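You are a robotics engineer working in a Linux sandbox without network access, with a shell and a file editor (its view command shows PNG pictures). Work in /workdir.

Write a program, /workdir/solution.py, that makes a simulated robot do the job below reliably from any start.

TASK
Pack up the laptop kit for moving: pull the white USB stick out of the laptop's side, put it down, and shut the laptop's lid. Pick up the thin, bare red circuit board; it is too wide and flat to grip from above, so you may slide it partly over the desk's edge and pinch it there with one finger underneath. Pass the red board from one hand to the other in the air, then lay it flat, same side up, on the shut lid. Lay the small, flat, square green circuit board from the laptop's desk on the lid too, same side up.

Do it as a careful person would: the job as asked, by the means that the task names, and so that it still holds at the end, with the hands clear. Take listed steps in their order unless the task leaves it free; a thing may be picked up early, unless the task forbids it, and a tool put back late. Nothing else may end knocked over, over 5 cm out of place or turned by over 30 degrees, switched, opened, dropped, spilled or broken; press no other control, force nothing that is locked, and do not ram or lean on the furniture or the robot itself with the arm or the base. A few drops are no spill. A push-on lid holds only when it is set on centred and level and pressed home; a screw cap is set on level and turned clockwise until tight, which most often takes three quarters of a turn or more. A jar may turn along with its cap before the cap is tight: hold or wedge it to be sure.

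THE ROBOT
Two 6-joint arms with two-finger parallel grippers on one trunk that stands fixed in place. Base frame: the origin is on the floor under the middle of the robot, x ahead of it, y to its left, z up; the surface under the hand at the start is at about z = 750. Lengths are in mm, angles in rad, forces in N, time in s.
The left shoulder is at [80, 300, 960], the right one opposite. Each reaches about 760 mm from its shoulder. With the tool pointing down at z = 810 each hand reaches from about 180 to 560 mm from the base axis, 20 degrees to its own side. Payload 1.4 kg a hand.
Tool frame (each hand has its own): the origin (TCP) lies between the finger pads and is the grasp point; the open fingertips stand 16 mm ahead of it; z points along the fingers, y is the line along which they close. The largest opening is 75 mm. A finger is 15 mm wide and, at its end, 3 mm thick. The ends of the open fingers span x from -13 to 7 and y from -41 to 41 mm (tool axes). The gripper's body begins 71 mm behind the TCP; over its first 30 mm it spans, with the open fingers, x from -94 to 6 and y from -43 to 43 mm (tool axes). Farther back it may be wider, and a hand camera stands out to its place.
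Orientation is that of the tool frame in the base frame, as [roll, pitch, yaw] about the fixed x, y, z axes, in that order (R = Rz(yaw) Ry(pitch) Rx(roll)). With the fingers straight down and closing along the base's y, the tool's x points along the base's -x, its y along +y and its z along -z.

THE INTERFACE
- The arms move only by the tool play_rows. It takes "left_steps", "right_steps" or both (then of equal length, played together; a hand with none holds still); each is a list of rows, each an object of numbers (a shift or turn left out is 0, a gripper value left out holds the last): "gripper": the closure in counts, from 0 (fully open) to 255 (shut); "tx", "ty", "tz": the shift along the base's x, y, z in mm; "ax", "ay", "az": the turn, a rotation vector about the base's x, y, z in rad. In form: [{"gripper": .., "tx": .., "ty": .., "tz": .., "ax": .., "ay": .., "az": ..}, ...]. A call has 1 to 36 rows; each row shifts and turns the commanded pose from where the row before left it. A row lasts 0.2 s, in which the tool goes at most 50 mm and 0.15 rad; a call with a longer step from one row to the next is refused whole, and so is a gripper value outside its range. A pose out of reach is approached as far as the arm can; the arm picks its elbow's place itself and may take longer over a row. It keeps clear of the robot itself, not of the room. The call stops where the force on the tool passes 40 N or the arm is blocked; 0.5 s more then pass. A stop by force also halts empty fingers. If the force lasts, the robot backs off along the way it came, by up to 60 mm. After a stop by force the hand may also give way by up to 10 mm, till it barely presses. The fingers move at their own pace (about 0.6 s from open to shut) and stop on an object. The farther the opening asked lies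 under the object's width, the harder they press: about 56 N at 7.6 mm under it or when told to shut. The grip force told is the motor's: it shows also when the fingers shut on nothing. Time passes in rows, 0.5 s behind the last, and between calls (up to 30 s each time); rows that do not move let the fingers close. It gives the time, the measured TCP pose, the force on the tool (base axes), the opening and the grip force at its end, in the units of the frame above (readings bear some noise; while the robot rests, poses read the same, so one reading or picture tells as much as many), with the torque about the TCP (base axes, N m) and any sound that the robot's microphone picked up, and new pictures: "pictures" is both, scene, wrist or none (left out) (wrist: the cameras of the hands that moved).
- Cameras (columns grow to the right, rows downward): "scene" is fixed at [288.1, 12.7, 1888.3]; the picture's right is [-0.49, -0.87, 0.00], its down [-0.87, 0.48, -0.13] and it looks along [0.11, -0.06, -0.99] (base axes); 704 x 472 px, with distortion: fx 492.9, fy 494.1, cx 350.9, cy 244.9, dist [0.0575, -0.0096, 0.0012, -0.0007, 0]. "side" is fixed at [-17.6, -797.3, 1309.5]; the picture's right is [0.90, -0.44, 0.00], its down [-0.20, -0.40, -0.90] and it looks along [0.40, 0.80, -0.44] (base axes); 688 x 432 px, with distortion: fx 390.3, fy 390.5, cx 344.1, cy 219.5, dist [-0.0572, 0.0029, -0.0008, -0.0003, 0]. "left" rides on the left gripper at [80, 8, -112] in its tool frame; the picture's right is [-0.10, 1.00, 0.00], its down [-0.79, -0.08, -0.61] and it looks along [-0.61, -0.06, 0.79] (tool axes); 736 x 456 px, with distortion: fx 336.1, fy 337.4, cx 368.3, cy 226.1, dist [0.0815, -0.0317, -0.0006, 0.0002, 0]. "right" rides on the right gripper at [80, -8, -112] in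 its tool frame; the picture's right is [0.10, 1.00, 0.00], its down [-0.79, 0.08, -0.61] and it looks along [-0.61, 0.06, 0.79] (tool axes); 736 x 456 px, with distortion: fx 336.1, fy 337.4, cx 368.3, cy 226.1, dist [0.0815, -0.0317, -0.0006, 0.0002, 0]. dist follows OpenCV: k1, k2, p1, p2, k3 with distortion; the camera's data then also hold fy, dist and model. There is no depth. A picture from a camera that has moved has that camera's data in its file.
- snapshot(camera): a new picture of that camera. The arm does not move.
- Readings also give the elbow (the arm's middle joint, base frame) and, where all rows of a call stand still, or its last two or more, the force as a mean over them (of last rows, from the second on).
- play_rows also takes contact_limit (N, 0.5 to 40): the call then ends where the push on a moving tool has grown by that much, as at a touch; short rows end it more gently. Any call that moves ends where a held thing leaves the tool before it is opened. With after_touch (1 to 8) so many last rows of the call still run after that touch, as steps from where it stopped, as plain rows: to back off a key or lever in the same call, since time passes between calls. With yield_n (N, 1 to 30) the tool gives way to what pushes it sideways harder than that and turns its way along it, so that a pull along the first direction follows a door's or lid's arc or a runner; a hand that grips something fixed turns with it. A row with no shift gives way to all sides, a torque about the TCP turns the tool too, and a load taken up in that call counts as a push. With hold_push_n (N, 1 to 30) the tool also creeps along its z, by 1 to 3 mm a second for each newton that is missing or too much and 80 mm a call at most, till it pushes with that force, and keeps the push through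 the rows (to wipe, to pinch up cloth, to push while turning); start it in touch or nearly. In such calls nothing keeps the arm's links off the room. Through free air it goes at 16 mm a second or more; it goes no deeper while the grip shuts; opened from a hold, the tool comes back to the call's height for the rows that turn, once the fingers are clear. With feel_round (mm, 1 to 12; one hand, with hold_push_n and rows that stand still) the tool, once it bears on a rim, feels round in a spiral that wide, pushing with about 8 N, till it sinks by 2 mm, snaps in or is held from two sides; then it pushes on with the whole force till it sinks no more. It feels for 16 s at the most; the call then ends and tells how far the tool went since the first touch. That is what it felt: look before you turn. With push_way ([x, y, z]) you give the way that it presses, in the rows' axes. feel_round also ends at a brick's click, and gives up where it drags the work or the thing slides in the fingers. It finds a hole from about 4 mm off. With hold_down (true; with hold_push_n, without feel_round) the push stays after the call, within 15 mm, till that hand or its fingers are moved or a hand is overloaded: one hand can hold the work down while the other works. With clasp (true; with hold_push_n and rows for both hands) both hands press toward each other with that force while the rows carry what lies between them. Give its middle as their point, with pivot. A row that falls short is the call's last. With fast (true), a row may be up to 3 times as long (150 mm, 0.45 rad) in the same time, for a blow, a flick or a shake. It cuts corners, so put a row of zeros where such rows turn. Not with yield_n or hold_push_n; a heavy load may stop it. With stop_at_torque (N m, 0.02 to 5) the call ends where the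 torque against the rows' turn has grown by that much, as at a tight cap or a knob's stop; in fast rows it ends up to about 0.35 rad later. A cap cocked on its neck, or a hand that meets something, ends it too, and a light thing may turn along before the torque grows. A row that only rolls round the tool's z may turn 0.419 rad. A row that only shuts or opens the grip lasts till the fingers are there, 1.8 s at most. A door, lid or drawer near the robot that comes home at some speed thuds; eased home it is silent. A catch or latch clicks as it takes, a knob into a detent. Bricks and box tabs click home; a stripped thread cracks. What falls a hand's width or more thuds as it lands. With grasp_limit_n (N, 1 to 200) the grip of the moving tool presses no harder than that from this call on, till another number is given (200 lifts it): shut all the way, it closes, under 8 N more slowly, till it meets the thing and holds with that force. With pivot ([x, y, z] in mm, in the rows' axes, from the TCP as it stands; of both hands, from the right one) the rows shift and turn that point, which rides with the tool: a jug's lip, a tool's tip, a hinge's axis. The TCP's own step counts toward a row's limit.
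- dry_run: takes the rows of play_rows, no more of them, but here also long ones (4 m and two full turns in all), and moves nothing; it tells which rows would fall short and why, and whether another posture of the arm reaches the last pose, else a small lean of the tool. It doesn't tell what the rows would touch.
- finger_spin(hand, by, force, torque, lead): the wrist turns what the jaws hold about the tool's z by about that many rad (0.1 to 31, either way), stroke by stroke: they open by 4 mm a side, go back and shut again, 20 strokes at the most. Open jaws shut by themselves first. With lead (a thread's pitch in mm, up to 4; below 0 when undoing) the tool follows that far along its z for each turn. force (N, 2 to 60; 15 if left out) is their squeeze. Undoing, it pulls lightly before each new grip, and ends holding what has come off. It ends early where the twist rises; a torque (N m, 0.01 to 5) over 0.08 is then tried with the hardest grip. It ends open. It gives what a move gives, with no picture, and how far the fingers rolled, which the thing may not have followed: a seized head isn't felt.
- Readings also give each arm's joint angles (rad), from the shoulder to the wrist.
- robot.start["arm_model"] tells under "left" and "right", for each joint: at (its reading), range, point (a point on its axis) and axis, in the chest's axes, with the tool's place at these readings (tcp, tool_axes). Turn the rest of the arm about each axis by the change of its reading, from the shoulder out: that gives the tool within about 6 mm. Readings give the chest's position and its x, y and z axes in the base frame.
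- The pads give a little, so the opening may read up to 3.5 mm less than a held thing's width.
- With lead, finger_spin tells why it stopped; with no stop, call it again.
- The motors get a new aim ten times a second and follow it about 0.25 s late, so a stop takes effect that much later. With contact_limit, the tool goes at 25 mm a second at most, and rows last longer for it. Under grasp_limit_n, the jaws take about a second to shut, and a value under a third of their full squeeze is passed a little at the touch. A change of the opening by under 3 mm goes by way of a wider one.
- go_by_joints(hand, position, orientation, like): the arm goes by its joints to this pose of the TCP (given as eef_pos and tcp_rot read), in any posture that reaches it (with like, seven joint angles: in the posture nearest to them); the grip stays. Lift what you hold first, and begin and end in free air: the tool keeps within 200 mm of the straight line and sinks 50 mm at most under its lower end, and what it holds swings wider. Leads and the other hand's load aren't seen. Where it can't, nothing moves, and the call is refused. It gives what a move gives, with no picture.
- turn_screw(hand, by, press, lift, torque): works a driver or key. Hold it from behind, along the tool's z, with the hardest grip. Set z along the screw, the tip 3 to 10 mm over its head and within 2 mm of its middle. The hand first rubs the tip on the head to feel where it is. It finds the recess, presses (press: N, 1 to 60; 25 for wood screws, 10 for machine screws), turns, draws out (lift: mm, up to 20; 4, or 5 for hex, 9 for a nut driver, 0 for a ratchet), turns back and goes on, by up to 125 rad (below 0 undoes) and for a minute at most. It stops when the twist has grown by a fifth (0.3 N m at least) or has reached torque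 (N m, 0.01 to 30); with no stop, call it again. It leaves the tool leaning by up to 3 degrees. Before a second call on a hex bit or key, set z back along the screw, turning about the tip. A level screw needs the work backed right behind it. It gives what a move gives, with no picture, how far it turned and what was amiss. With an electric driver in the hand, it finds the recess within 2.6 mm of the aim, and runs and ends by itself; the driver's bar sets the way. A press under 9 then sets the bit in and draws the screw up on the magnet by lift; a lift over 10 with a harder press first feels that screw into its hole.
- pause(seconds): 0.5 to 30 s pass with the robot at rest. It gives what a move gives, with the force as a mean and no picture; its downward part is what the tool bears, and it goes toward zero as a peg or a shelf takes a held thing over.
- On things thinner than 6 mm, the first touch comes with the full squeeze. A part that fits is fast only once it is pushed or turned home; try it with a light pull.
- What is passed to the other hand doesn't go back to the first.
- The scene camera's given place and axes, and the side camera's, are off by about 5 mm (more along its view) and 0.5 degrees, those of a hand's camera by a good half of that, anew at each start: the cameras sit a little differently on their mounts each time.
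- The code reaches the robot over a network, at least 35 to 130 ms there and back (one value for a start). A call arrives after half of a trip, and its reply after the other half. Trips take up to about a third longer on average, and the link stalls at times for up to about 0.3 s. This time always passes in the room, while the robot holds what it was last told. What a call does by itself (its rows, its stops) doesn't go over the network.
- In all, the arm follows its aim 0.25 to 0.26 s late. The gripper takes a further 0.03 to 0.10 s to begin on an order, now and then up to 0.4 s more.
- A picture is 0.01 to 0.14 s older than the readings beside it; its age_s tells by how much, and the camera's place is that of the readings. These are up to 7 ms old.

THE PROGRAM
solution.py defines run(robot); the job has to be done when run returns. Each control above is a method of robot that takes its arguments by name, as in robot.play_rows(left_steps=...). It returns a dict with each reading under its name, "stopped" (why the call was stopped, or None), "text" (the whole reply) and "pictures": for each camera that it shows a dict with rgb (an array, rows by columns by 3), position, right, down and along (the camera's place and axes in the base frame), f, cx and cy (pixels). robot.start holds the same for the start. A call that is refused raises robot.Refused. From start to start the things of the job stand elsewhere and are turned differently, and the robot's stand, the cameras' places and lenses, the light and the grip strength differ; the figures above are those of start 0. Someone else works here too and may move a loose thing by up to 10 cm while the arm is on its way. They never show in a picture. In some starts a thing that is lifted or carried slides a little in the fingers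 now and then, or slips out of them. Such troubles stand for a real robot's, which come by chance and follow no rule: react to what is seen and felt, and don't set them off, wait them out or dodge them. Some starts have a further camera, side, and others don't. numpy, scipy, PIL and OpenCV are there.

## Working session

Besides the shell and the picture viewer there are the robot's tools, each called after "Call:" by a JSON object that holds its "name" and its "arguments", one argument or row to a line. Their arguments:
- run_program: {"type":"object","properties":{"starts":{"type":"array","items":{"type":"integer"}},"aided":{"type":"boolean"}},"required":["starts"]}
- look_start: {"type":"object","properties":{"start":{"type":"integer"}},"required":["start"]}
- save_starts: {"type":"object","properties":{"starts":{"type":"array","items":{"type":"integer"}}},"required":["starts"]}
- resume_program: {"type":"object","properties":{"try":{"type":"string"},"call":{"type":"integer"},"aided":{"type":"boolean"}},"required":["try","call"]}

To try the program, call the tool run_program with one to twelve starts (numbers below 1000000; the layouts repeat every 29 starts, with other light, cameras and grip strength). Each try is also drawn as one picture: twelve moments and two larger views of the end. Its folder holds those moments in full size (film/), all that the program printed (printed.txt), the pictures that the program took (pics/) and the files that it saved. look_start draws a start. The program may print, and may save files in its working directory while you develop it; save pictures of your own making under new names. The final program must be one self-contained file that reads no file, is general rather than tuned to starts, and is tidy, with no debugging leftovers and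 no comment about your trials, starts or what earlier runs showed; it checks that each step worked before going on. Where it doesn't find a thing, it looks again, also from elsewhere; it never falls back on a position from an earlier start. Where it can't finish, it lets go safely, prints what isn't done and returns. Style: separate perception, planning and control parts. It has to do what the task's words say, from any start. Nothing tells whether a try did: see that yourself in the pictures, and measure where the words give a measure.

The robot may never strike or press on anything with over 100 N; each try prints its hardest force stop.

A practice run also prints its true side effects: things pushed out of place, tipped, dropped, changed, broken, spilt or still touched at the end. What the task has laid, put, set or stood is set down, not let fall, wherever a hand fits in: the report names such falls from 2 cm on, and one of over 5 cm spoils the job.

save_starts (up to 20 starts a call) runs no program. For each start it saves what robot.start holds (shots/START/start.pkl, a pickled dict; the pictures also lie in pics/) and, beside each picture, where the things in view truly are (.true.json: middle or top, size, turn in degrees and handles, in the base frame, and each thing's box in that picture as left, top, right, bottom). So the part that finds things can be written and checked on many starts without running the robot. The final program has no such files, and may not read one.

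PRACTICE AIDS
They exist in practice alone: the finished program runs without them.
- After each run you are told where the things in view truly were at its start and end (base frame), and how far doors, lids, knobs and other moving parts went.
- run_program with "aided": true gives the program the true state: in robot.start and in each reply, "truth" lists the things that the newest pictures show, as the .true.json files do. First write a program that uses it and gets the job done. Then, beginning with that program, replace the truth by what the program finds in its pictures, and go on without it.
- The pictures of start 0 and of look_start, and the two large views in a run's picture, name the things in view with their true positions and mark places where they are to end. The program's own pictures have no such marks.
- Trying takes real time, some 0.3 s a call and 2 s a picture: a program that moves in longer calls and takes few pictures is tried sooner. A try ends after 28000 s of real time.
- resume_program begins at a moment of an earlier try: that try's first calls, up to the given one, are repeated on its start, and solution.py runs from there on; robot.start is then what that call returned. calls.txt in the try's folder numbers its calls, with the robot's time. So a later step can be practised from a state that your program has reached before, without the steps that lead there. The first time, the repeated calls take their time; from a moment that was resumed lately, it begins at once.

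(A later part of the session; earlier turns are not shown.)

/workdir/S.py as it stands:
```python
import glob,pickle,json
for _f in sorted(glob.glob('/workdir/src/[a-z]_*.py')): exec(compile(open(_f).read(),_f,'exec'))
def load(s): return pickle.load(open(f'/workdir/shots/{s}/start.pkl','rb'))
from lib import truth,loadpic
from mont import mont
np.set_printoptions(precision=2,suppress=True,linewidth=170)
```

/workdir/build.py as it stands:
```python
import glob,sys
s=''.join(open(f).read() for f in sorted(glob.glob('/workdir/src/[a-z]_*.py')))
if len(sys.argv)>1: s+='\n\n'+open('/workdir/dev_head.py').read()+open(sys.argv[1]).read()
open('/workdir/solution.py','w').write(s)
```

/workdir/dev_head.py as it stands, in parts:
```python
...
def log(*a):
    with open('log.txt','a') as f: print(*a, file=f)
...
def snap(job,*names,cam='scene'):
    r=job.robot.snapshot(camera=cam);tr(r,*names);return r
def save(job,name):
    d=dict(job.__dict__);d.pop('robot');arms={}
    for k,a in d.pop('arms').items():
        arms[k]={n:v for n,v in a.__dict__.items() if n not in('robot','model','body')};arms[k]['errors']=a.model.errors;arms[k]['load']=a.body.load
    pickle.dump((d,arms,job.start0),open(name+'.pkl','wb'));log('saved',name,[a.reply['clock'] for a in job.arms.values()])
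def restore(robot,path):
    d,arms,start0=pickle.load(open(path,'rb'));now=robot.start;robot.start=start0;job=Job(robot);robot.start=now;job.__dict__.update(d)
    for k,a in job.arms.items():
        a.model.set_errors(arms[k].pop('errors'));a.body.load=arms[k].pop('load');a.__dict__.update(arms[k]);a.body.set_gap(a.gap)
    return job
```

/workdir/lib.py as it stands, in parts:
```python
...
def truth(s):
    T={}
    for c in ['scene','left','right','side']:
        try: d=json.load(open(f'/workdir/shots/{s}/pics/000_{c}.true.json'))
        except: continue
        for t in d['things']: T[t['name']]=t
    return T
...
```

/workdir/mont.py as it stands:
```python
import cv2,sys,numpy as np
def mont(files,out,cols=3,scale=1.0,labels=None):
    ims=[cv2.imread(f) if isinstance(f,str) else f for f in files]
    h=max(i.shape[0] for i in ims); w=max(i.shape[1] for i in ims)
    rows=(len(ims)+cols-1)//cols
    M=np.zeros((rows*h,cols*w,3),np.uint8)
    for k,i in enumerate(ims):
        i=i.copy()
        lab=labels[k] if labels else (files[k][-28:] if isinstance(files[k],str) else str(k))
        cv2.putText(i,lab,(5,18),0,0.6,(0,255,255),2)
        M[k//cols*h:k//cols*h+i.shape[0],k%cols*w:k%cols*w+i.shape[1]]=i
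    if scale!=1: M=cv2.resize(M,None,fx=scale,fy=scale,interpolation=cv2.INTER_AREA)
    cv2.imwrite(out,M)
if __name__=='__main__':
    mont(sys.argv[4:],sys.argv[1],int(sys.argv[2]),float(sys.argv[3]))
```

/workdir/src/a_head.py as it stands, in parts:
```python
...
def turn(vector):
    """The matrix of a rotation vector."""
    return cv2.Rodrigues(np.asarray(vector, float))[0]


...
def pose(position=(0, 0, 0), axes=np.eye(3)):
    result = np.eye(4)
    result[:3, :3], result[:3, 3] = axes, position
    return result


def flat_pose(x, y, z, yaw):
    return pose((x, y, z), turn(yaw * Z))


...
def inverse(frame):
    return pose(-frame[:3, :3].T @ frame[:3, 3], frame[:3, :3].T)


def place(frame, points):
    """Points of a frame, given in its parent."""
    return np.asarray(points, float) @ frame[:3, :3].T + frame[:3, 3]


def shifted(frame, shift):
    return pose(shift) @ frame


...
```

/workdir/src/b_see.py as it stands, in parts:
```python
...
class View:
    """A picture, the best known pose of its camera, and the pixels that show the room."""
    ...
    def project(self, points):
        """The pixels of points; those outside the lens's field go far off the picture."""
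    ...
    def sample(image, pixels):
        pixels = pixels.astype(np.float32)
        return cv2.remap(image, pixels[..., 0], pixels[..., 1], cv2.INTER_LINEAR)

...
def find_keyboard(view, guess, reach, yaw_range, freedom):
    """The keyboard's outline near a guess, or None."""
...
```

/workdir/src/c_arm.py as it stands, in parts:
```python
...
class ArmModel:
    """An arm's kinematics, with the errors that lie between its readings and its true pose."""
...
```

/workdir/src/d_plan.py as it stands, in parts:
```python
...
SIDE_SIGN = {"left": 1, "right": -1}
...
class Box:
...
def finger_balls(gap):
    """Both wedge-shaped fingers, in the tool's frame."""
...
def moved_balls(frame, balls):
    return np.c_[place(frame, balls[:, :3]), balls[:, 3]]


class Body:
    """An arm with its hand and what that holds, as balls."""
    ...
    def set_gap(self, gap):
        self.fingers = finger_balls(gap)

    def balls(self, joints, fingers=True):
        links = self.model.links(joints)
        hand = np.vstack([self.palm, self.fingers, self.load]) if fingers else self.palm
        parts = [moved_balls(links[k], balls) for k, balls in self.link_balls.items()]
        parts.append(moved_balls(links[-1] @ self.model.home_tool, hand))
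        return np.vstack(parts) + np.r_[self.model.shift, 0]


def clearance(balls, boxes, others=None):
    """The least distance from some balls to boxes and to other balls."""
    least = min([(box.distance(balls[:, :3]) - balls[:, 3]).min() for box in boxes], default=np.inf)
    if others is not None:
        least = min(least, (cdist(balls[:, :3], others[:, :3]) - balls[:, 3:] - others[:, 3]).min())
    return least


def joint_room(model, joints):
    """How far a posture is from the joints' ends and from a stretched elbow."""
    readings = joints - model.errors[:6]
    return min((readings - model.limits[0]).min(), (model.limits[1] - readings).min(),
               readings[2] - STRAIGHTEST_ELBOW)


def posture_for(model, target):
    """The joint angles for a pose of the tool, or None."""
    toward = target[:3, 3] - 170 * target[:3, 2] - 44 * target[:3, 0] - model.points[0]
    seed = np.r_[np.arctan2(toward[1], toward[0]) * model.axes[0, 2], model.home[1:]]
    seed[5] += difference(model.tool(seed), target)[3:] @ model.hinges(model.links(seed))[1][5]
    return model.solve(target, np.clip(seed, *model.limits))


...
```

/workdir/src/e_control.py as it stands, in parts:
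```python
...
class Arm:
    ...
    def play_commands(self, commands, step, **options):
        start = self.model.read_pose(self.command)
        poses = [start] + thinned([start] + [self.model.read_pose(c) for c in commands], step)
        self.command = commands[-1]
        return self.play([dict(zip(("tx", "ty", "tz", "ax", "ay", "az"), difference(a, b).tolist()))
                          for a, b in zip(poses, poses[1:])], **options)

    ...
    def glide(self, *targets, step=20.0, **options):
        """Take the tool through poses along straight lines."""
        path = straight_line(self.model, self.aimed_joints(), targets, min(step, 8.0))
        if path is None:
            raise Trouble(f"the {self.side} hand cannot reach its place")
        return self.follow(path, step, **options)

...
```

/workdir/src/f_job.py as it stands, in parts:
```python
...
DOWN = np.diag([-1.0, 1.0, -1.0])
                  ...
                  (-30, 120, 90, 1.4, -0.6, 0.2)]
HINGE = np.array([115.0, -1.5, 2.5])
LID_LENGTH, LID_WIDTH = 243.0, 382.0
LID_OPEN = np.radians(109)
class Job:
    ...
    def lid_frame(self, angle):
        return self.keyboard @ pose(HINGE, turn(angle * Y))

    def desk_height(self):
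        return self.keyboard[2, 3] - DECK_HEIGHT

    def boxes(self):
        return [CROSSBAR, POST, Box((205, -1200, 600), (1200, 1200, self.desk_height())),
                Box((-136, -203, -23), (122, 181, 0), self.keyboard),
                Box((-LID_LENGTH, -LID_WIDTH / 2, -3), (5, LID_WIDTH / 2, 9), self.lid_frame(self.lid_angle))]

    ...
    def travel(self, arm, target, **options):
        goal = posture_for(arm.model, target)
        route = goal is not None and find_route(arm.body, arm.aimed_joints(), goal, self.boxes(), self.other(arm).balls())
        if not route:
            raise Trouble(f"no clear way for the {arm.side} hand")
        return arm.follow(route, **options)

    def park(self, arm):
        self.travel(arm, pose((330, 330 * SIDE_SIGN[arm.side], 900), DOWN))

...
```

```bash
cd /workdir && cat runs/005_start0/log.txt | cut -c1-260; grep -v truth runs/005_start2/log.txt | grep -E "cal|pull|lower|open|settled|hover|down|grip " | cut -c1-200; ls runs/005_start0 runs/005_start0/pics | head -70; tail -32 runs/005_start0/calls.txt | cut -c1-100
```

```text
True /workdir/runs/005_start0
cal 14 [0.3 0.3 0.3 0.4 0.3 0.2 0.2 0.3 0.2 0.3 0.3 0.3 0.3 0.3] [504.6  38.4 773.4]
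cal 14 [0.3 0.3 0.3 0.4 0.3 0.2 0.2 0.3 0.2 0.3 0.3 0.3 0.3 0.3] [504.6  38.4 773.4]
   truth {'name': 'white usb stick', 'centre': [486.0, 249.0, 761.0], 'yaw': 3.0, 'tilt': 90, 'foot_top_z': [756.0, 765.0]}
   truth {'name': 'laptop lid', 'centre': [661.0, 48.0, 890.0], 'now': 109.0}
   truth {'name': 'laptop', 'centre': [494.0, 27.0, 761.0], 'yaw': 3.0, 'tilt': 90, 'foot_top_z': [750.0, 772.0]}
   truth {'name': 'laptop charging plug', 'centre': [571.0, 234.0, 761.0], 'yaw': 3.0, 'tilt': 90, 'foot_top_z': [755.0, 766.0]}
[-0.3 -0.8 -0.3 -0.6 -1.1  1.6] [-4.5  0.3  2.3] [ 0.3 -0.2 -0.6]
[-0.1 -0.6  0.  -0.4  0.6 -1.1] [-2.3  3.7  1.4] [-0.4 -0.1  0.2]
saved cal [36.6, 72.9]
hover t82.7 tool [485.7 268.6 800.2] miss [ 0.3 -4.9 -0.8 -0.2 -0.2  0. ] F [-8.5 -0.5  1. ] gap 46.2 0.0  
settled t85.9 tool [483.9 262.3 797.5] miss [ 2.1  1.4  1.8 -0.1 -0.2  0. ] F [ 6.1  0.6 -1.8] gap 46.2 0.0  
   truth {'name': 'white usb stick', 'centre': [486.0, 249.0, 761.0], 'yaw': 3.0, 'tilt': 90, 'foot_top_z': [756.0, 765.0]}
down t88.7 tool [484.6 262.3 768.5] miss [ 1.4  1.4  0.9 -0.1 -0.2  0.2] F [-0.2 -0.4  1.4] gap 46.2 0.1  
settled t91.8 tool [488.6 263.5 772.2] miss [-2.6  0.2 -2.8  0.   0.5  0.1] F [ 5.4 -0.1 -2.5] gap 46.2 0.1  
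grip t94.8 tool [487.  264.4 772.2] miss [-1.1 -0.7 -2.8  0.   0.1 -0.1] F [-0.5  0.2  0.7] gap 22.9 32.5  
clock: 94.8
left_eef_pos: [484.4, 262.6, 771.4]
left_tcp_rot: [3.133, 0.019, -1.545]
left_force: [-0.5, 0.2, 0.7]
left_mean force: [0.13, -0.35, -0.78]
left_wrist_torque: [0.06, 0.0, 0.02]
left_finger_gap: 22.9
left_gripper_force: 32.5
left_joint angles: [-0.009, 0.803, 0.0, 1.555, 0.792, 1.59, 1.588]
left_elbow: [270.1, 300.6, 1142.7]
right_eef_pos: [327.7, -330.8, 896.2]
right_tcp_rot: [-3.14, 0.016, 3.14]
right_force: [2.1, 0.5, 0.4]
right_mean force: [2.98, 0.24, -0.09]
right_wrist_torque: [0.01, 0.04, -0.05]
right_finger_gap: 75.1
right_gripper_force: 0.1
right_joint angles: [-0.099, 0.194, 0.0, 1.946, 0.986, 1.571, -0.098]
right_elbow: [130.2, -307.0, 1220.2]
left joints allow a turn about the tool's z of: [3.84, -0.349]
chest position: [-0.0, -0.2, 960.1]
chest axes: [[1.0, 0.0, 0.0], [0.0, 1.0, 0.0], [0.0, 0.0, 1.0]]
pull t96.6 tool [486.4 265.7 772.1] miss [-0.9  5.  -2.7  0.3  0.3 -0.2] F [ 4.3 -1.9 -0.7] gap 22.9 33.1  
pull t98.2 tool [486.4 266.4 771.9] miss [-1.3 11.3 -2.5  1.4  0.6  0.1] F [ 5.3 -3.3 -0.1] gap 22.9 33.1  
pull t99.7 tool [486.4 267.2 772. ] miss [-1.6 17.5 -2.6  2.3  0.8  0.3] F [ 4.3 -4.8  0.2] gap 22.9 33.2  
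pull t101.3 tool [486.3 267.6 772. ] miss [-2.  24.1 -2.6  3.1  0.9  0.5] F [-1.4 -8.2  1.1] gap 22.9 33.4  
pull t102.9 tool [486.8 299.5 770.3] miss [-2.9 -0.8 -0.9  0.6  0.8 -0.7] F [-6.5 -0.8  1.6] gap 23.0 33.1  
   truth {'name': 'white usb stick', 'centre': [488.0, 286.0, 759.0], 'yaw': 5.0, 'tilt': 86, 'foot_top_z': [752.0, 765.0]}
   truth {'name': 'laptop lid', 'centre': [661.0, 48.0, 890.0], 'now': 109.2}
   truth {'name': 'laptop', 'centre': [494.0, 27.0, 761.0], 'yaw': 3.0, 'tilt': 90, 'foot_top_z': [750.0, 772.0]}
   truth {'name': 'mouse receiver', 'centre': [448.0, 228.0, 761.0], 'yaw': 3.0, 'tilt': 90, 'foot_top_z': [757.0, 765.0]}
   truth {'name': 'laptop charging plug', 'centre': [571.0, 234.0, 761.0], 'yaw': 3.0, 'tilt': 90, 'foot_top_z': [755.0, 766.0]}
   truth {'name': 'laptop charging lead', 'centre': [671.0, 336.0, 770.0]}
   truth {'name': 'laptop power brick', 'centre': [692.0, 255.0, 764.0], 'yaw': 8.0, 'tilt': 0, 'foot_top_z': [750.0, 778.0]}
   truth {'name': 'laptop mains plug', 'centre': [669.0, 414.0, 803.0], 'yaw': -28.0, 'tilt': 0, 'foot_top_z': [778.0, 828.0]}
lower t105.7 tool [485.3 299.6 768.8] miss [-1.4 -1.  -3.4  0.3  0.5 -0.5] F [0.8 0.8 4. ] gap 23.0 33.9  
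open t106.7 tool [484.1 299.5 767.1] miss [-0.2 -0.9 -1.7  0.3  0.5 -0.5] F [1.5 0.3 1.2] gap 40.3 0.1  
   truth {'name': 'white usb stick', 'centre': [486.0, 286.0, 754.0], 'yaw': 5.0, 'tilt': 90, 'foot_top_z': [750.0, 759.0]}
   truth {'name': 'laptop lid', 'centre': [661.0, 48.0, 890.0], 'now': 109.2}
   truth {'name': 'laptop', 'centre': [494.0, 27.0, 761.0], 'yaw': 3.0, 'tilt': 90, 'foot_top_z': [750.0, 772.0]}
   truth {'name': 'mouse receiver', 'centre': [448.0, 228.0, 761.0], 'yaw': 3.0, 'tilt': 90, 'foot_top_z': [757.0, 765.0]}
   truth {'name': 'laptop charging plug', 'centre': [571.0, 234.0, 761.0], 'yaw': 3.0, 'tilt': 90, 'foot_top_z': [755.0, 766.0]}
   truth {'name': 'laptop charging lead', 'centre': [671.0, 336.0, 770.0]}
   truth {'name': 'laptop mains plug', 'centre': [669.0, 414.0, 803.0], 'yaw': -28.0, 'tilt': 0, 'foot_top_z': [778.0, 828.0]}
   truth {'name': 'laptop power brick', 'centre': [692.0, 255.0, 764.0], 'yaw': 8.0, 'tilt': 0, 'foot_top_z': [750.0, 778.0]}
saved stick [109.3, 72.9]
cal 14 [0.3 0.3 0.5 0.3 0.4 0.5 0.2 0.3 0.3 0.4 0.3 0.3 0.4 0.3] [504.9 -11.2 772.6]
cal 14 [0.3 0.3 0.5 0.3 0.4 0.5 0.2 0.3 0.3 0.4 0.3 0.3 0.4 0.3] [504.9 -11.3 772.6]
saved cal [36.6, 73.1]
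hover t84.2 tool [485.1 216.  799.4] miss [ 0.6 -1.9 -0.9  0.1 -0.2 -0.2] F [-4.7  1.2  0.8] gap 46.3 0.1  
settled t85.0 tool [485.6 214.2 798.5] miss [ 0.1 -0.2  0.1 -0.1  0.   0. ] F [-6.1  1.6  1.5] gap 46.3 0.1  
down t87.8 tool [485.1 213.4 768.7] miss [ 0.6  0.6 -0.1 -0.1 -0.   0.2] F [0.4 0.3 1.8] gap 46.3 0.0  
settled t90.9 tool [483.5 213.9 766.1] miss [ 2.2  0.1  2.5  0.1 -0.2  0.3] F [-2.   0.4 -0.1] gap 46.3 0.1  
grip t93.3 tool [484.6 213.8 766.1] miss [1.  0.2 2.4 0.1 0.1 0.3] F [2.3 0.1 0.5] gap 23.2 35.7  
pull t94.9 tool [484.9 215.9 766.1] miss [0.3 5.1 2.5 0.1 0.1 0.2] F [ 4.5 -3.8  0.6] gap 23.2 35.3  
pull t96.5 tool [485.3 216.2 766.4] miss [-0.5 11.8  2.2  0.7  0.4  0.5] F [ 4.7 -4.6  0.8] gap 23.2 35.3  
pull t98.1 tool [484.4 217.6 765.8] miss [ 0.  17.3  2.8  1.6  0.3  0.6] F [ 4.7 -5.8  0.2] gap 23.2 35.9  
pull t99.7 tool [485.2 236.9 766.1] miss [-1.2  5.1  2.5  1.5  0.5 -0. ] F [ 4.6 -1.2 -0.2] gap 23.2 35.7  
pull t101.3 tool [484.6 241.6 766.6] miss [-1.1  7.3  2.   1.1  0.5  0.4] F [ 4.4 -1.7 -0.8] gap 23.2 35.5  
lower t103.9 tool [484.  242.5 765.4] miss [-0.4  6.5 -0.8  1.1  0.3  0.4] F [-2.4 -1.3  5.2] gap 23.2 35.3  
open t105.3 tool [485.5 241.  766.4] miss [-2.   8.  -1.8  1.4  0.7  0.4] F [-2.2 -0.9  0.3] gap 40.1 0.0  
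runs/005_start0:
cal.pkl
calls.txt
film
film.png
log.txt
pics
printed.txt
solution.py
stick.pkl

runs/005_start0/pics:
000_left.json
000_left.png
000_right.json
000_right.png
000_scene.json
000_scene.png
000_side.json
000_side.png
002_left.json
002_left.png
005_left.json
005_left.png
007_left.json
007_left.png
010_left.json
010_left.png
013_left.json
013_left.png
016_left.json
016_left.png
019_left.json
019_left.png
023_right.json
023_right.png
025_right.json
025_right.png
028_right.json
028_right.png
030_right.json
030_right.png
033_right.json
033_right.png
036_right.json
036_right.png
039_right.json
039_right.png
049_left.json
049_left.png
056_left.json
056_left.png
065_left.json
065_left.png
070_left.json
070_left.png
23 53.4 s play_rows
24 55.7 s play_rows
25 56.5 s play_rows
26 60.9 s play_rows
27 61.7 s play_rows
28 68.4 s play_rows
29 69.2 s play_rows
30 72.9 s play_rows
31 78.9 s play_rows
32 82.7 s play_rows
33 83.5 s play_rows
34 84.3 s play_rows
35 85.1 s play_rows
36 85.9 s play_rows
37 86.7 s play_rows
38 88.7 s play_rows
39 89.5 s play_rows
40 90.3 s play_rows
41 91.0 s play_rows
42 91.8 s play_rows
43 92.6 s play_rows
44 94.8 s play_rows
45 96.6 s play_rows
46 98.2 s play_rows
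47 99.7 s play_rows
48 101.3 s play_rows
49 102.9 s play_rows
50 103.7 s play_rows
51 105.7 s play_rows
52 106.7 s play_rows
53 108.5 s play_rows
54 109.3 s play_rows
```

```bash
cd /workdir && cat > x2.py <<'EOF'
def run(robot):
    job=restore(robot,'/workdir/runs/005_start0/cal.pkl');a=job.arms['right']
    job.travel(a,pose((360,-300,810),DOWN));rec=[]
    def go(c,**k):
        a.play_commands([c],30.0);rec.append((c.copy(),a.readings.copy(),a.reply['right_eef_pos'],a.force))
    c=a.command.copy();go(c);go(c)
    for d,n in ((.15,14),(-.15,22),(.4,8),(-.4,8)):
        for i in range(n): c=c+np.radians(d);go(c)
    go(c);go(c)
    for d in (2,2,-2,-2,3,-3,1.5,-1.5,1.5,-1.5): c=c+np.radians(d);go(c);go(c)
    pickle.dump(rec,open('rec.pkl','wb'))
EOF
python3 build.py x2.py
```

```text
(no output)
```

Call:
{"name": "resume_program", "arguments": {
  "try": "005_start0",
  "call": 30
}}

```text
start 0: the program ran to its end; ended at 139 s after 77 calls; force stops 0; side effects: none; picture: runs/006_start0/film.png
truly, at the start (base frame, mm): white usb stick middle [486.0, 249.0, 761.0], turned 3.0 degrees; laptop lid middle [661.0, 48.0, 890.0], turned to 109.0 degrees (shut 0.0, open 109.0); bare circuit board middle [373.0, -271.0, 753.0], turned -64.0 degrees; laptop middle [494.0, 27.0, 761.0], turned 3.0 degrees; control board middle [359.0, -404.0, 755.0], turned 150.0 degrees; mouse receiver middle [448.0, 228.0, 761.0], turned 3.0 degrees; phone lead middle [383.0, 391.0, 758.0]; programmer lead middle [540.0, -266.0, 753.0]; laptop charging plug middle [571.0, 234.0, 761.0], turned 3.0 degrees; upload key middle [574.0, 201.0, 773.0], slid to -0.0 (shut 0.0, open 1.0); phone lead plug middle [549.0, 475.0, 843.0], turned -28.0 degrees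; mouse middle [590.0, -385.0, 769.0], turned 0.0 degrees; phone charger middle [549.0, 475.0, 806.0], turned -28.0 degrees; phone lead connector middle [625.0, 298.0, 753.0], turned -59.0 degrees; mouse wheel middle [621.0, -385.0, 773.0], turned to 0.0 degrees (shut 0.0, open 360.0); plain power strip middle [592.0, 451.0, 764.0], turned -28.0 degrees
truly, at the end (base frame, mm): white usb stick middle [486.0, 249.0, 761.0], turned 3.0 degrees; laptop lid middle [661.0, 48.0, 890.0], turned to 109.0 degrees (shut 0.0, open 109.0); bare circuit board middle [373.0, -271.0, 753.0], turned -64.0 degrees; laptop middle [494.0, 27.0, 761.0], turned 3.0 degrees; control board middle [359.0, -404.0, 755.0], turned 150.0 degrees; phone lead middle [383.0, 391.0, 758.0]; programmer lead middle [540.0, -266.0, 753.0]; mouse receiver middle [448.0, 228.0, 761.0], turned 3.0 degrees; mouse middle [590.0, -385.0, 769.0], turned 0.0 degrees; phone lead plug middle [549.0, 475.0, 843.0], turned -28.0 degrees; phone charger middle [549.0, 475.0, 806.0], turned -28.0 degrees; chip programmer middle [635.0, -226.0, 756.0], turned -24.0 degrees; laptop charging plug middle [571.0, 234.0, 761.0], turned 3.0 degrees; laptop power key middle [593.0, -114.0, 773.0], slid to -0.0 (shut 0.0, open 1.0); upload key middle [574.0, 201.0, 773.0], slid to -0.0 (shut 0.0, open 1.0); plain power strip middle [592.0, 451.0, 764.0], turned -28.0 degrees
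truly, parts that move: laptop lid turns from 0 (shut) to 109 (open) degrees: 109 at the start, 109 to 109 on the way, 109 at the end; upload key slides from 0 (shut) to 1 (open) mm: -0 at the start, -0 to -0 on the way, -0 at the end; mouse wheel turns from 0 (shut) to 360 (open) degrees: 0 at the start, 0 to 0 on the way, 0 at the end; laptop power key slides from 0 (shut) to 1 (open) mm: -0 at the start, -0 to -0 on the way, -0 at the end
```

```bash
cd /workdir && python3 -c "import matplotlib; print(matplotlib.__version__)"; cat > plot.py <<'EOF'
import cv2,numpy as np
COL=[(0,0,255),(255,0,0),(0,160,0),(0,0,0),(200,0,200),(0,160,200)]
def plot(series,w=640,h=300,title=''):
    im=np.full((h,w,3),255,np.uint8);lo=min(np.min(s) for s in series);hi=max(np.max(s) for s in series)+1e-9;n=max(len(s) for s in series)
    for t in np.linspace(lo,hi,5):
        y=int(h-10-(t-lo)/(hi-lo)*(h-20));cv2.line(im,(40,y),(w,y),(220,220,220));cv2.putText(im,'%.2f'%t,(0,y+4),0,.35,(0,0,0))
    for s,c in zip(series,COL):
        P=np.c_[40+np.arange(len(s))/(n-1)*(w-50),h-10-(np.array(s)-lo)/(hi-lo)*(h-20)].astype(int)
        cv2.polylines(im,[P],False,c,1)
        for p in P: cv2.circle(im,tuple(p),2,c,-1)
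    return im
EOF
cat > t18.py <<'EOF'
from S import *
from plot import plot
rec=pickle.load(open('runs/006_start0/rec.pkl','rb'));C=np.degrees([r[0] for r in rec]);Q=np.degrees([r[1] for r in rec])
mont([plot([C[:,j]-C[0,j],Q[:,j]-C[0,j]],700,330) for j in range(6)],'v/a.png',2)
EOF
python3 t18.py
```

```text
Traceback (most recent call last):
  File "<string>", line 1, in <module>
    import matplotlib; print(matplotlib.__version__)
    ^^^^^^^^^^^^^^^^^
ModuleNotFoundError: No module named 'matplotlib'
```

View /workdir/v/a.png

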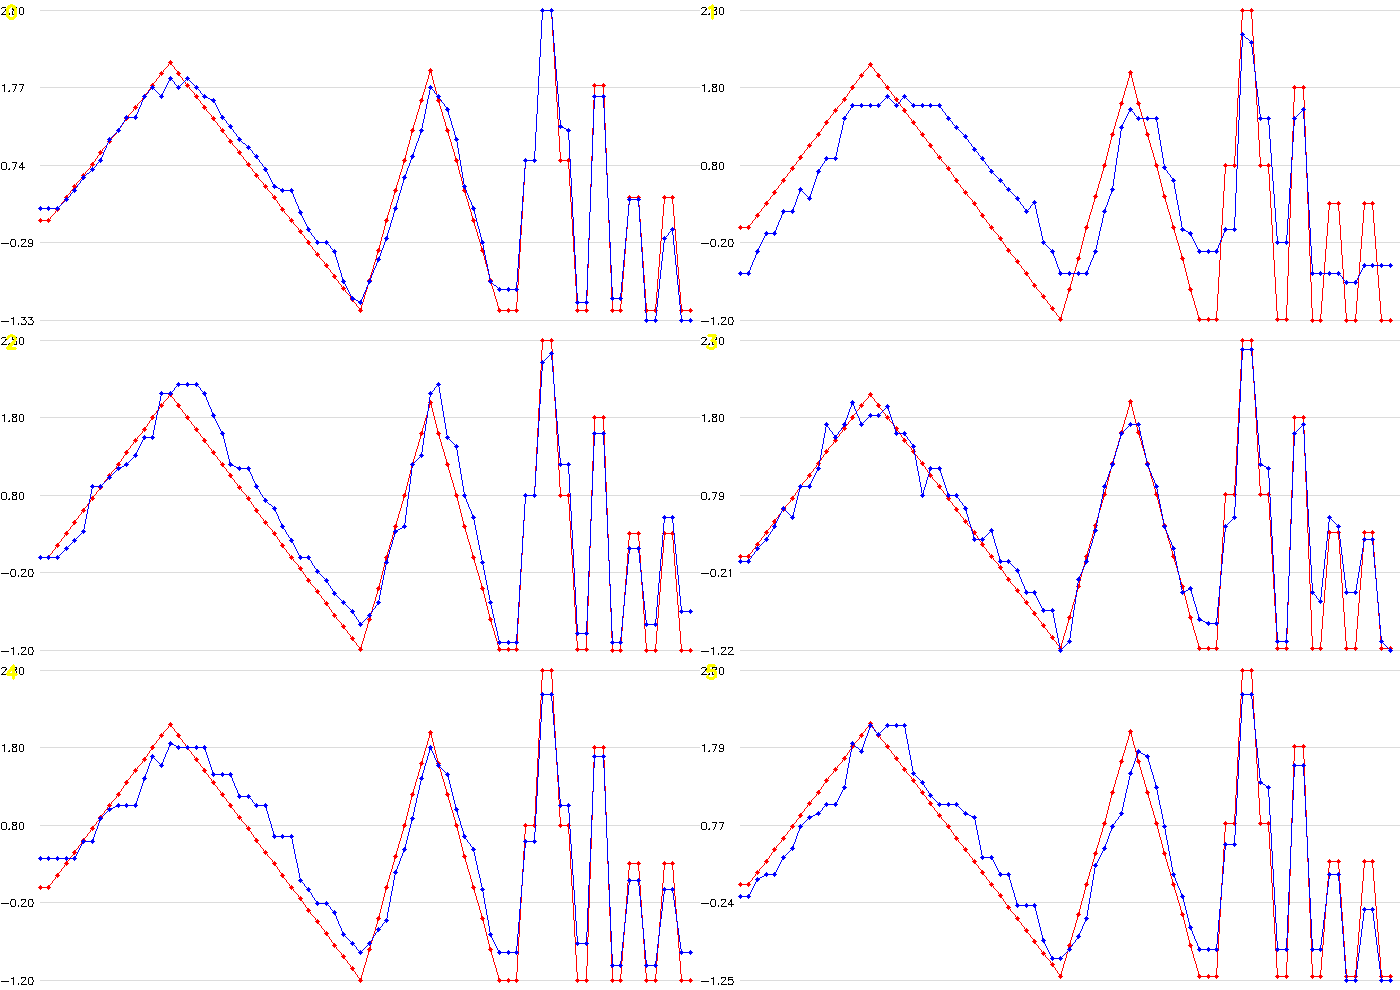

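```bash
cd /workdir && cat > t19.py <<'EOF'
from S import *
D=pickle.load(open('calfit.pkl','rb'));L=[]
def plan_view(v,F,x0,x1,y0,y1,res):
    xs=np.arange(x1,x0,-res);ys=np.arange(y1,y0,-res);G=np.stack(list(np.meshgrid(xs,ys,indexing='ij'))+[np.zeros((len(xs),len(ys)))],-1)
    im=v.sample(v.rgb,v.project(place(F,G)))[:,:,::-1];im=(255*(im/255)**.5).astype(np.uint8).copy()
    for y in range(y0,y1,10): cv2.line(im,(int((y1-y)/res),0),(int((y1-y)/res),8 if y%50 else im.shape[0] if y==0 else 25),(0,0,255))
    for x in range(x0,x1,10): cv2.line(im,(0,int((x1-x)/res)),(8 if x%50 else im.shape[1] if x==0 else 25,int((x1-x)/res)),(0,0,255))
    return im
if __name__=='__main__':
  for s in (0,2):
    st=load(s);c=np.array(truth(s)['laptop']['centre'])
    v=View(st['pictures']['scene']);K=find_keyboard(v,flat_pose(470,0,772.5,0),(200,250),0.5,[20,20,1e-3,1e-3,1e-3,.1]).frame
    L.append(plan_view(v,K,-160,160,-220,220,.7))
    L.append(plan_view(v,K@pose((112.6,0,2.5),turn(np.radians(109)*Y)),-270,50,-220,220,.7))
  mont(L,'v/a.png',2)
EOF
python3 t19.py
cat > t20.py <<'EOF'
from S import *
st=load(0)
def hook_axes(sign,yaw,dip):
    z=np.array([np.cos(yaw)*np.cos(dip),-sign*np.sin(yaw)*np.cos(dip),-np.sin(dip)]);x=np.array([-np.sin(yaw),-sign*np.cos(yaw),0])
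    return np.array([x,np.cross(z,x),z]).T
for side in ('left','right'):
 m=ArmModel(st,side);b=Body(m,side);b.set_gap(0);g=SIDE_SIGN[side]
 for x in (444,494):
  for y in (-23,77):
    K=flat_pose(x+10.6,y+11.6,772.5,.06);out=[]
    for th in (109,100,90,75,60,45,30,15,0):
        F=K@pose((112.6,0,2.5),turn(np.radians(th)*Y));box=Box((-243,-186,0),(5,186,9),F)
        T=pose(place(F,(-200,g*160,90)),K[:3,:3]@hook_axes(g,np.radians(50),np.radians(np.interp(th,[30,100],[75,5]))))
        for _ in range(30): d=clearance(moved_balls(T,b.fingers),[box]);T=shifted(T,-d*F[:3,2])
        q=posture_for(m,T);tip=place(inverse(F)@T,(0,0,15))
        out.append('X' if q is None else '%.2f/%d/%d,%d'%(joint_room(m,q),clearance(b.balls(q,False),[box]),tip[1],tip[2]))
    print(side,x,y,*out)
EOF
python3 t20.py
```

```text
left 444 -23 0.49/28/148,54 0.58/28/148,52 0.75/22/148,49 0.88/21/150,38 0.94/25/151,25 0.97/32/154,13 0.79/55/157,11 0.96/66/157,10 0.83/75/157,8
left 444 77 0.41/28/148,54 0.51/28/148,52 0.55/22/148,49 0.70/21/150,38 0.87/25/151,25 0.85/32/154,13 0.75/55/157,11 0.92/66/157,10 0.78/75/157,8
left 494 -23 0.09/28/148,54 0.35/28/148,52 0.51/22/148,49 0.63/21/150,38 0.69/25/151,25 0.73/32/154,13 0.69/55/157,11 0.91/66/157,10 1.02/75/157,8
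left 494 77 -0.03/28/148,54 0.26/28/148,52 0.40/22/148,49 0.52/21/150,38 0.62/25/151,25 0.71/32/154,13 0.69/55/157,11 0.89/66/157,10 1.01/75/157,8
right 444 -23 0.20/28/-148,54 0.44/28/-148,52 0.57/22/-148,49 0.67/21/-150,38 0.75/25/-151,25 0.82/32/-154,13 0.73/55/-157,11 0.94/66/-157,10 0.92/75/-157,8
right 444 77 0.15/28/-148,54 0.40/28/-148,52 0.55/22/-148,49 0.67/21/-150,38 0.72/25/-151,25 0.74/32/-154,13 0.68/55/-157,11 0.91/66/-157,10 0.94/75/-157,8
right 494 -23 -0.50/28/-148,54 0.01/28/-148,52 0.21/22/-148,49 0.36/21/-150,38 0.46/25/-151,25 0.55/32/-154,13 0.56/55/-157,11 0.80/66/-157,10 0.94/75/-157,8
right 494 77 X -0.05/28/-148,52 0.18/22/-148,49 0.35/21/-150,38 0.43/25/-151,25 0.47/32/-154,13 0.40/55/-157,11 0.66/66/-157,10 0.80/75/-157,8
```

View /workdir/v/a.png

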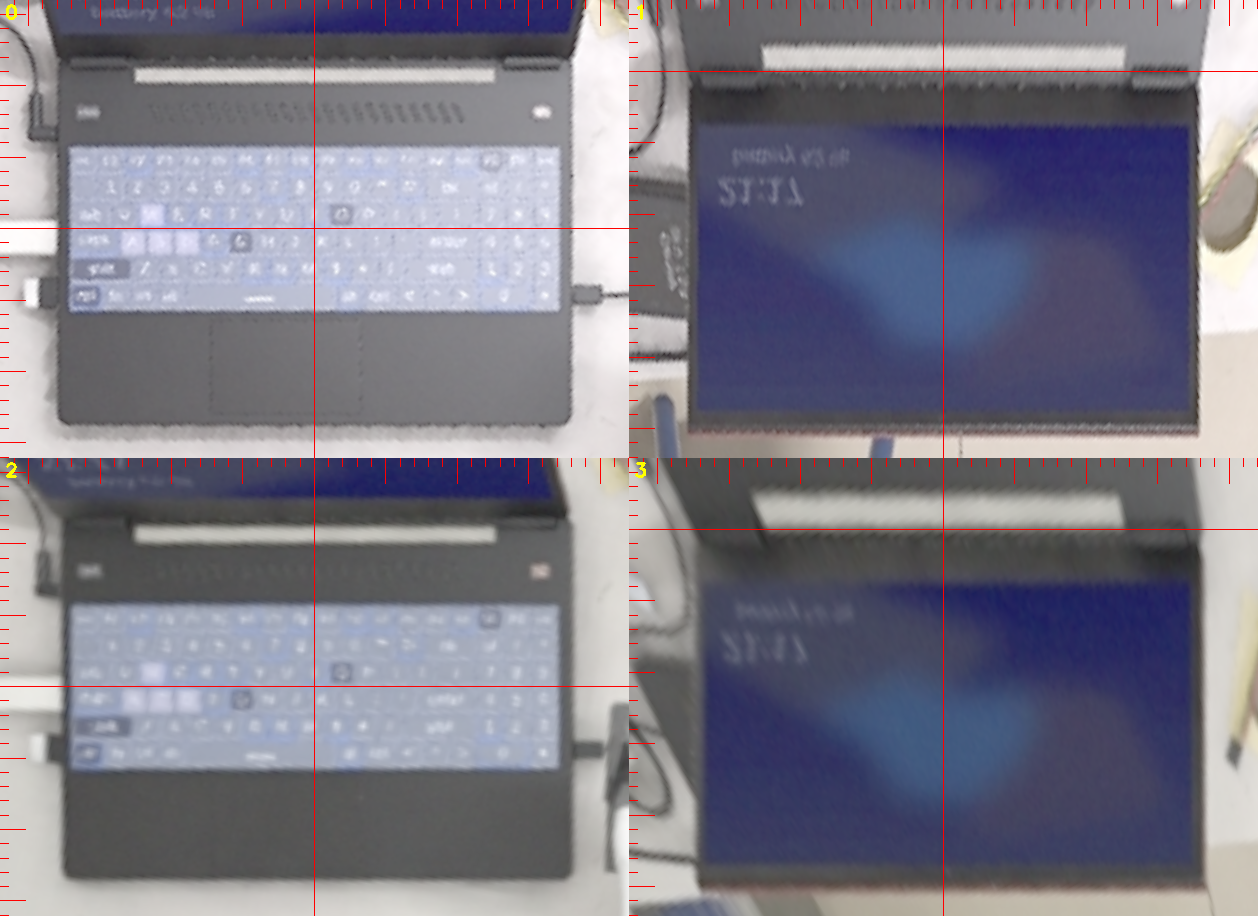

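```bash
cd /workdir && python3 - <<'EOF'
p='src/f_job.py';s=open(p).read()
s=s.replace("HINGE = np.array([115.0, -1.5, 2.5])","HINGE = np.array([112.6, 0.0, 2.5])").replace("243.0, 382.0","250.0, 358.0")
s=s.replace("Box((-136, -203, -23), (122, 181, 0), self.keyboard)","Box((-137, -180, -23), (120, 180, 0), self.keyboard)")
s=s.replace("Box((-LID_LENGTH, -LID_WIDTH / 2, -3), (5, LID_WIDTH / 2, 9), self.lid_frame(self.lid_angle))]","self.lid_box(self.lid_angle)]")
s=s.replace('''    def desk_height(self):''','''    def lid_box(self, angle):
        return Box((-LID_LENGTH, -LID_WIDTH / 2, 0), (5, LID_WIDTH / 2, 8), self.lid_frame(angle))

    def desk_height(self):''')
s+='''
    def lid_hook(self, angle):
        """The left tool's pose whose shut fingers lie against the back of the lid at this angle."""
        lid, box, fingers = self.lid_frame(angle), self.lid_box(angle), finger_balls(0)
        dip = np.interp(angle, np.radians([30, 100]), np.radians([75, 5]))
        axes = turn(np.radians(35) * Z) @ turn((dip - np.pi / 2) * X) @ DOWN
        tool = pose(place(lid, (-185, 153, 90)), self.keyboard[:3, :3] @ axes)
        for _ in range(20):
            tool = shifted(tool, -clearance(moved_balls(tool, fingers), [box]) * lid[:3, 2])
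        return tool
'''
open(p,'w').write(s)
EOF
cat > x3.py <<'EOF'
def run(robot):
    job=restore(robot,'/workdir/runs/005_start0/stick.pkl');a=job.arms['left'];K=job.keyboard
    a.set_gap(0);lid=job.lid_frame(job.lid_angle)
    h=shifted(job.lid_hook(job.lid_angle),12*lid[:3,2]);log(h[:3,:3]*100)
    job.travel(a,shifted(h,-95*h[:3,2]));st('pre',a)
    a.glide(h);st('hook',a);snap(job,'lid',cam='side')
    prev=109
    for th in (100,85,70,55,40,25,10,0):
        a.glide(*[job.lid_hook(t) for t in np.radians(np.linspace(prev,th,4))],step=12);prev=th;st('th %d'%th,a);snap(job,'lid',cam='side')
    for d in (5,10,15,20):
        a.glide(shifted(job.lid_hook(0),-d*Z),step=5);st('press',a);log(np.degrees(a.command-a.readings)*10,a.reply['left_wrist_torque'],a.readings*100)
    log(place(a.tool(),(0,0,15)))
    snap(job,'lid',cam='side')
    a.glide(shifted(job.lid_hook(0),60*Z));job.lid_angle=0;job.park(a);snap(job,'lid','laptop')
    save(job,'lid')
EOF
python3 build.py x3.py; python3 -c "
from S import *
dip=.1;print(turn(np.radians(35) * Z) @ turn((dip - np.pi / 2) * X) @ DOWN)"
```

```text
[[-0.82 -0.06  0.57]
 [-0.57  0.08 -0.82]
 [ 0.   -1.   -0.1 ]]
```

Call:
{"name": "resume_program", "arguments": {
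  "try": "005_start0",
  "call": 54,
  "aided": true
}}

```text
start 0: the program ran to its end; ended at 145 s after 28 calls; force stops 0; side effects: none; picture: runs/007_start0/film.png
truly, at the start (base frame, mm): white usb stick middle [486.0, 249.0, 761.0], turned 3.0 degrees; laptop lid middle [661.0, 48.0, 890.0], turned to 109.0 degrees (shut 0.0, open 109.0); bare circuit board middle [373.0, -271.0, 753.0], turned -64.0 degrees; laptop middle [494.0, 27.0, 761.0], turned 3.0 degrees; control board middle [359.0, -404.0, 755.0], turned 150.0 degrees; mouse receiver middle [448.0, 228.0, 761.0], turned 3.0 degrees; phone lead middle [383.0, 391.0, 758.0]; programmer lead middle [540.0, -266.0, 753.0]; laptop charging plug middle [571.0, 234.0, 761.0], turned 3.0 degrees; upload key middle [574.0, 201.0, 773.0], slid to -0.0 (shut 0.0, open 1.0); phone lead plug middle [549.0, 475.0, 843.0], turned -28.0 degrees; mouse middle [590.0, -385.0, 769.0], turned 0.0 degrees; phone charger middle [549.0, 475.0, 806.0], turned -28.0 degrees; phone lead connector middle [625.0, 298.0, 753.0], turned -59.0 degrees; mouse wheel middle [621.0, -385.0, 773.0], turned to 0.0 degrees (shut 0.0, open 360.0); plain power strip middle [592.0, 451.0, 764.0], turned -28.0 degrees
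truly, at the end (base frame, mm): white usb stick middle [486.0, 286.0, 754.0], turned 5.0 degrees; laptop lid middle [495.0, 38.0, 779.0], turned to -0.0 degrees (shut 0.0, open 109.0); bare circuit board middle [373.0, -271.0, 753.0], turned -64.0 degrees; laptop middle [494.0, 27.0, 761.0], turned 3.0 degrees; control board middle [359.0, -404.0, 755.0], turned 150.0 degrees; phone lead middle [383.0, 391.0, 758.0]; mouse receiver middle [448.0, 228.0, 761.0], turned 3.0 degrees; programmer lead middle [540.0, -266.0, 753.0]; phone lead plug middle [549.0, 475.0, 843.0], turned -28.0 degrees; phone charger middle [549.0, 475.0, 806.0], turned -28.0 degrees; laptop charging plug middle [571.0, 234.0, 761.0], turned 3.0 degrees; mouse middle [590.0, -385.0, 769.0], turned 0.0 degrees; plain power strip middle [592.0, 451.0, 764.0], turned -28.0 degrees; phone lead connector middle [625.0, 298.0, 753.0], turned -59.0 degrees; chip programmer middle [635.0, -226.0, 756.0], turned -24.0 degrees; laptop charging lead middle [671.0, 336.0, 770.0]
truly, parts that move: laptop lid turns from 0 (shut) to 109 (open) degrees: 109 at the start, -0 to 109.2 on the way, -0 at the end; upload key slides from 0 (shut) to 1 (open) mm: -0 at the start, -0 to -0 on the way, -0 at the end; mouse wheel turns from 0 (shut) to 360 (open) degrees: 0 at the start, 0 to 0 on the way, 0 at the end
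```

```bash
cd /workdir && cat runs/007_start0/log.txt | cut -c1-200; cat runs/007_start0/printed.txt | tail; tail -1 runs/007_start0/calls.txt
```

```text
[[-78.4  -5.4  61.8]
 [-62.    6.8 -78.1]
 [ -0.  -99.6  -8.7]]
pre t115.1 tool [651.  278.4 949.6] miss [ 0.4 -0.5 -4.9 -0.2  0.4  0.1] F [-10.7  -3.6   2.2] gap 0.0 0.0  
hook t117.1 tool [710.2 205.5 942.1] miss [-0.1 -1.9 -5.8 -0.1  1.  -0. ] F [-10.   -0.5   2. ] gap 0.0 0.1  
   truth {'name': 'laptop lid', 'centre': [661.0, 48.0, 890.0], 'now': 109.2}
th 100 t119.1 tool [676.7 209.9 940.4] miss [-6.3 -8.6 12.4 -0.3 -2.  -3.3] F [ 3.4  0.5 -2.7] gap 0.0 0.1  
   truth {'name': 'laptop lid', 'centre': [647.0, 47.0, 894.0], 'now': 102.1}
th 85 t121.6 tool [635.7 215.4 950.8] miss [-10.6 -16.7  12.3  -1.9  -0.2  -4.4] F [12.6  3.7 -3.8] gap 0.0 0.1  
   truth {'name': 'laptop lid', 'centre': [624.0, 46.0, 898.0], 'now': 91.3}
th 70 t124.1 tool [586.4 214.9 953.5] miss [-15.1 -19.4   5.9  -2.9   2.7  -3.5] F [ 5.2  3.7 -1.6] gap 0.0 0.1  
   truth {'name': 'laptop lid', 'centre': [593.0, 44.0, 895.0], 'now': 76.8}
th 55 t126.6 tool [532.6 205.1 942.7] miss [-14.5 -12.6  -4.1  -1.5   3.3  -1.9] F [11.5  3.8  0.8] gap 0.0 0.3  
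   truth {'name': 'laptop lid', 'centre': [559.0, 42.0, 883.0], 'now': 59.5}
th 40 t129.1 tool [496.2 194.2 919.7] miss [-16.4  -4.   -9.3  -0.    4.2  -0.9] F [0.4 1.8 0.3] gap 0.0 0.1  
   truth {'name': 'laptop lid', 'centre': [536.0, 41.0, 867.0], 'now': 46.3}
th 25 t131.4 tool [457.6 188.9 877.4] miss [-7.3 -0.3 -2.8  0.4  2.2 -0.5] F [ 5.6 -0.2  0.5] gap 0.0 0.1  
   truth {'name': 'laptop lid', 'centre': [510.0, 39.0, 834.0], 'now': 26.7}
th 10 t133.5 tool [436.6 187.4 834.3] miss [-6.5 -0.  -3.8 -0.1  2.  -0.3] F [0.5 0.5 2.6] gap 0.0 0.1  
   truth {'name': 'laptop lid', 'centre': [498.0, 38.0, 804.0], 'now': 11.6}
th 0 t135.2 tool [428.6 187.3 801.6] miss [-5.2 -0.4 -3.2 -0.1  1.7 -0.2] F [-1.8  1.2  2.7] gap 0.0 0.0  
   truth {'name': 'laptop lid', 'centre': [495.0, 38.0, 781.0], 'now': 1.1}
press t136.5 tool [428.2 187.4 798.4] miss [-4.9 -0.4 -5.1 -0.1  1.5 -0.2] F [1.6 1.5 4.1] gap 0.0 0.2  
[2.1 9.6 5.2 0.6 1.3 3.2] [-0.01, 0.04, -0.01] [ 15.   56.  189.9  47.5 141.7  80.6]
press t137.7 tool [427.9 187.4 798. ] miss [-4.6 -0.5 -9.7 -0.1  1.5 -0.2] F [-0.8  0.9  7.2] gap 0.0 0.1  
[ 2.1 16.3  7.  -7.8  1.3  3.2] [0.03, 0.06, -0.02] [ 15.   56.  190.1  47.3 141.7  80.6]
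press t138.9 tool [427.9 187.4 798. ] miss [ -4.6  -0.5 -14.7  -0.1   1.5  -0.2] F [-0.2  0.6  8.6] gap 0.0 0.1  
[  2.1  23.2   9.7 -17.3   1.3   3.2] [0.04, 0.07, 0.03] [ 15.   56.  190.1  47.3 141.7  80.6]
press t140.1 tool [428.1 187.1 797.7] miss [ -4.7  -0.1 -19.4   0.3   1.4  -0.3] F [-1.5  1.2 11.3] gap 0.0 0.4  
[  3.3  29.   12.1 -25.6   5.3   3.2] [0.0, 0.08, -0.01] [ 14.8  56.2 190.1  47.1 141.   80.6]
[430.9 184.  783.3]
   truth {'name': 'laptop lid', 'centre': [495.0, 38.0, 779.0], 'now': -0.0}
   truth {'name': 'laptop lid', 'centre': [495.0, 38.0, 779.0], 'now': -0.0}
   truth {'name': 'laptop', 'centre': [494.0, 27.0, 761.0], 'yaw': 3.0, 'tilt': 90, 'foot_top_z': [750.0, 772.0]}
   truth {'name': 'laptop charging plug', 'centre': [571.0, 234.0, 761.0], 'yaw': 3.0, 'tilt': 90, 'foot_top_z': [755.0, 766.0]}
   truth {'name': 'laptop charging lead', 'centre': [671.0, 336.0, 770.0]}
saved lid [144.5, 72.9]
82 144.6 s snapshot
```

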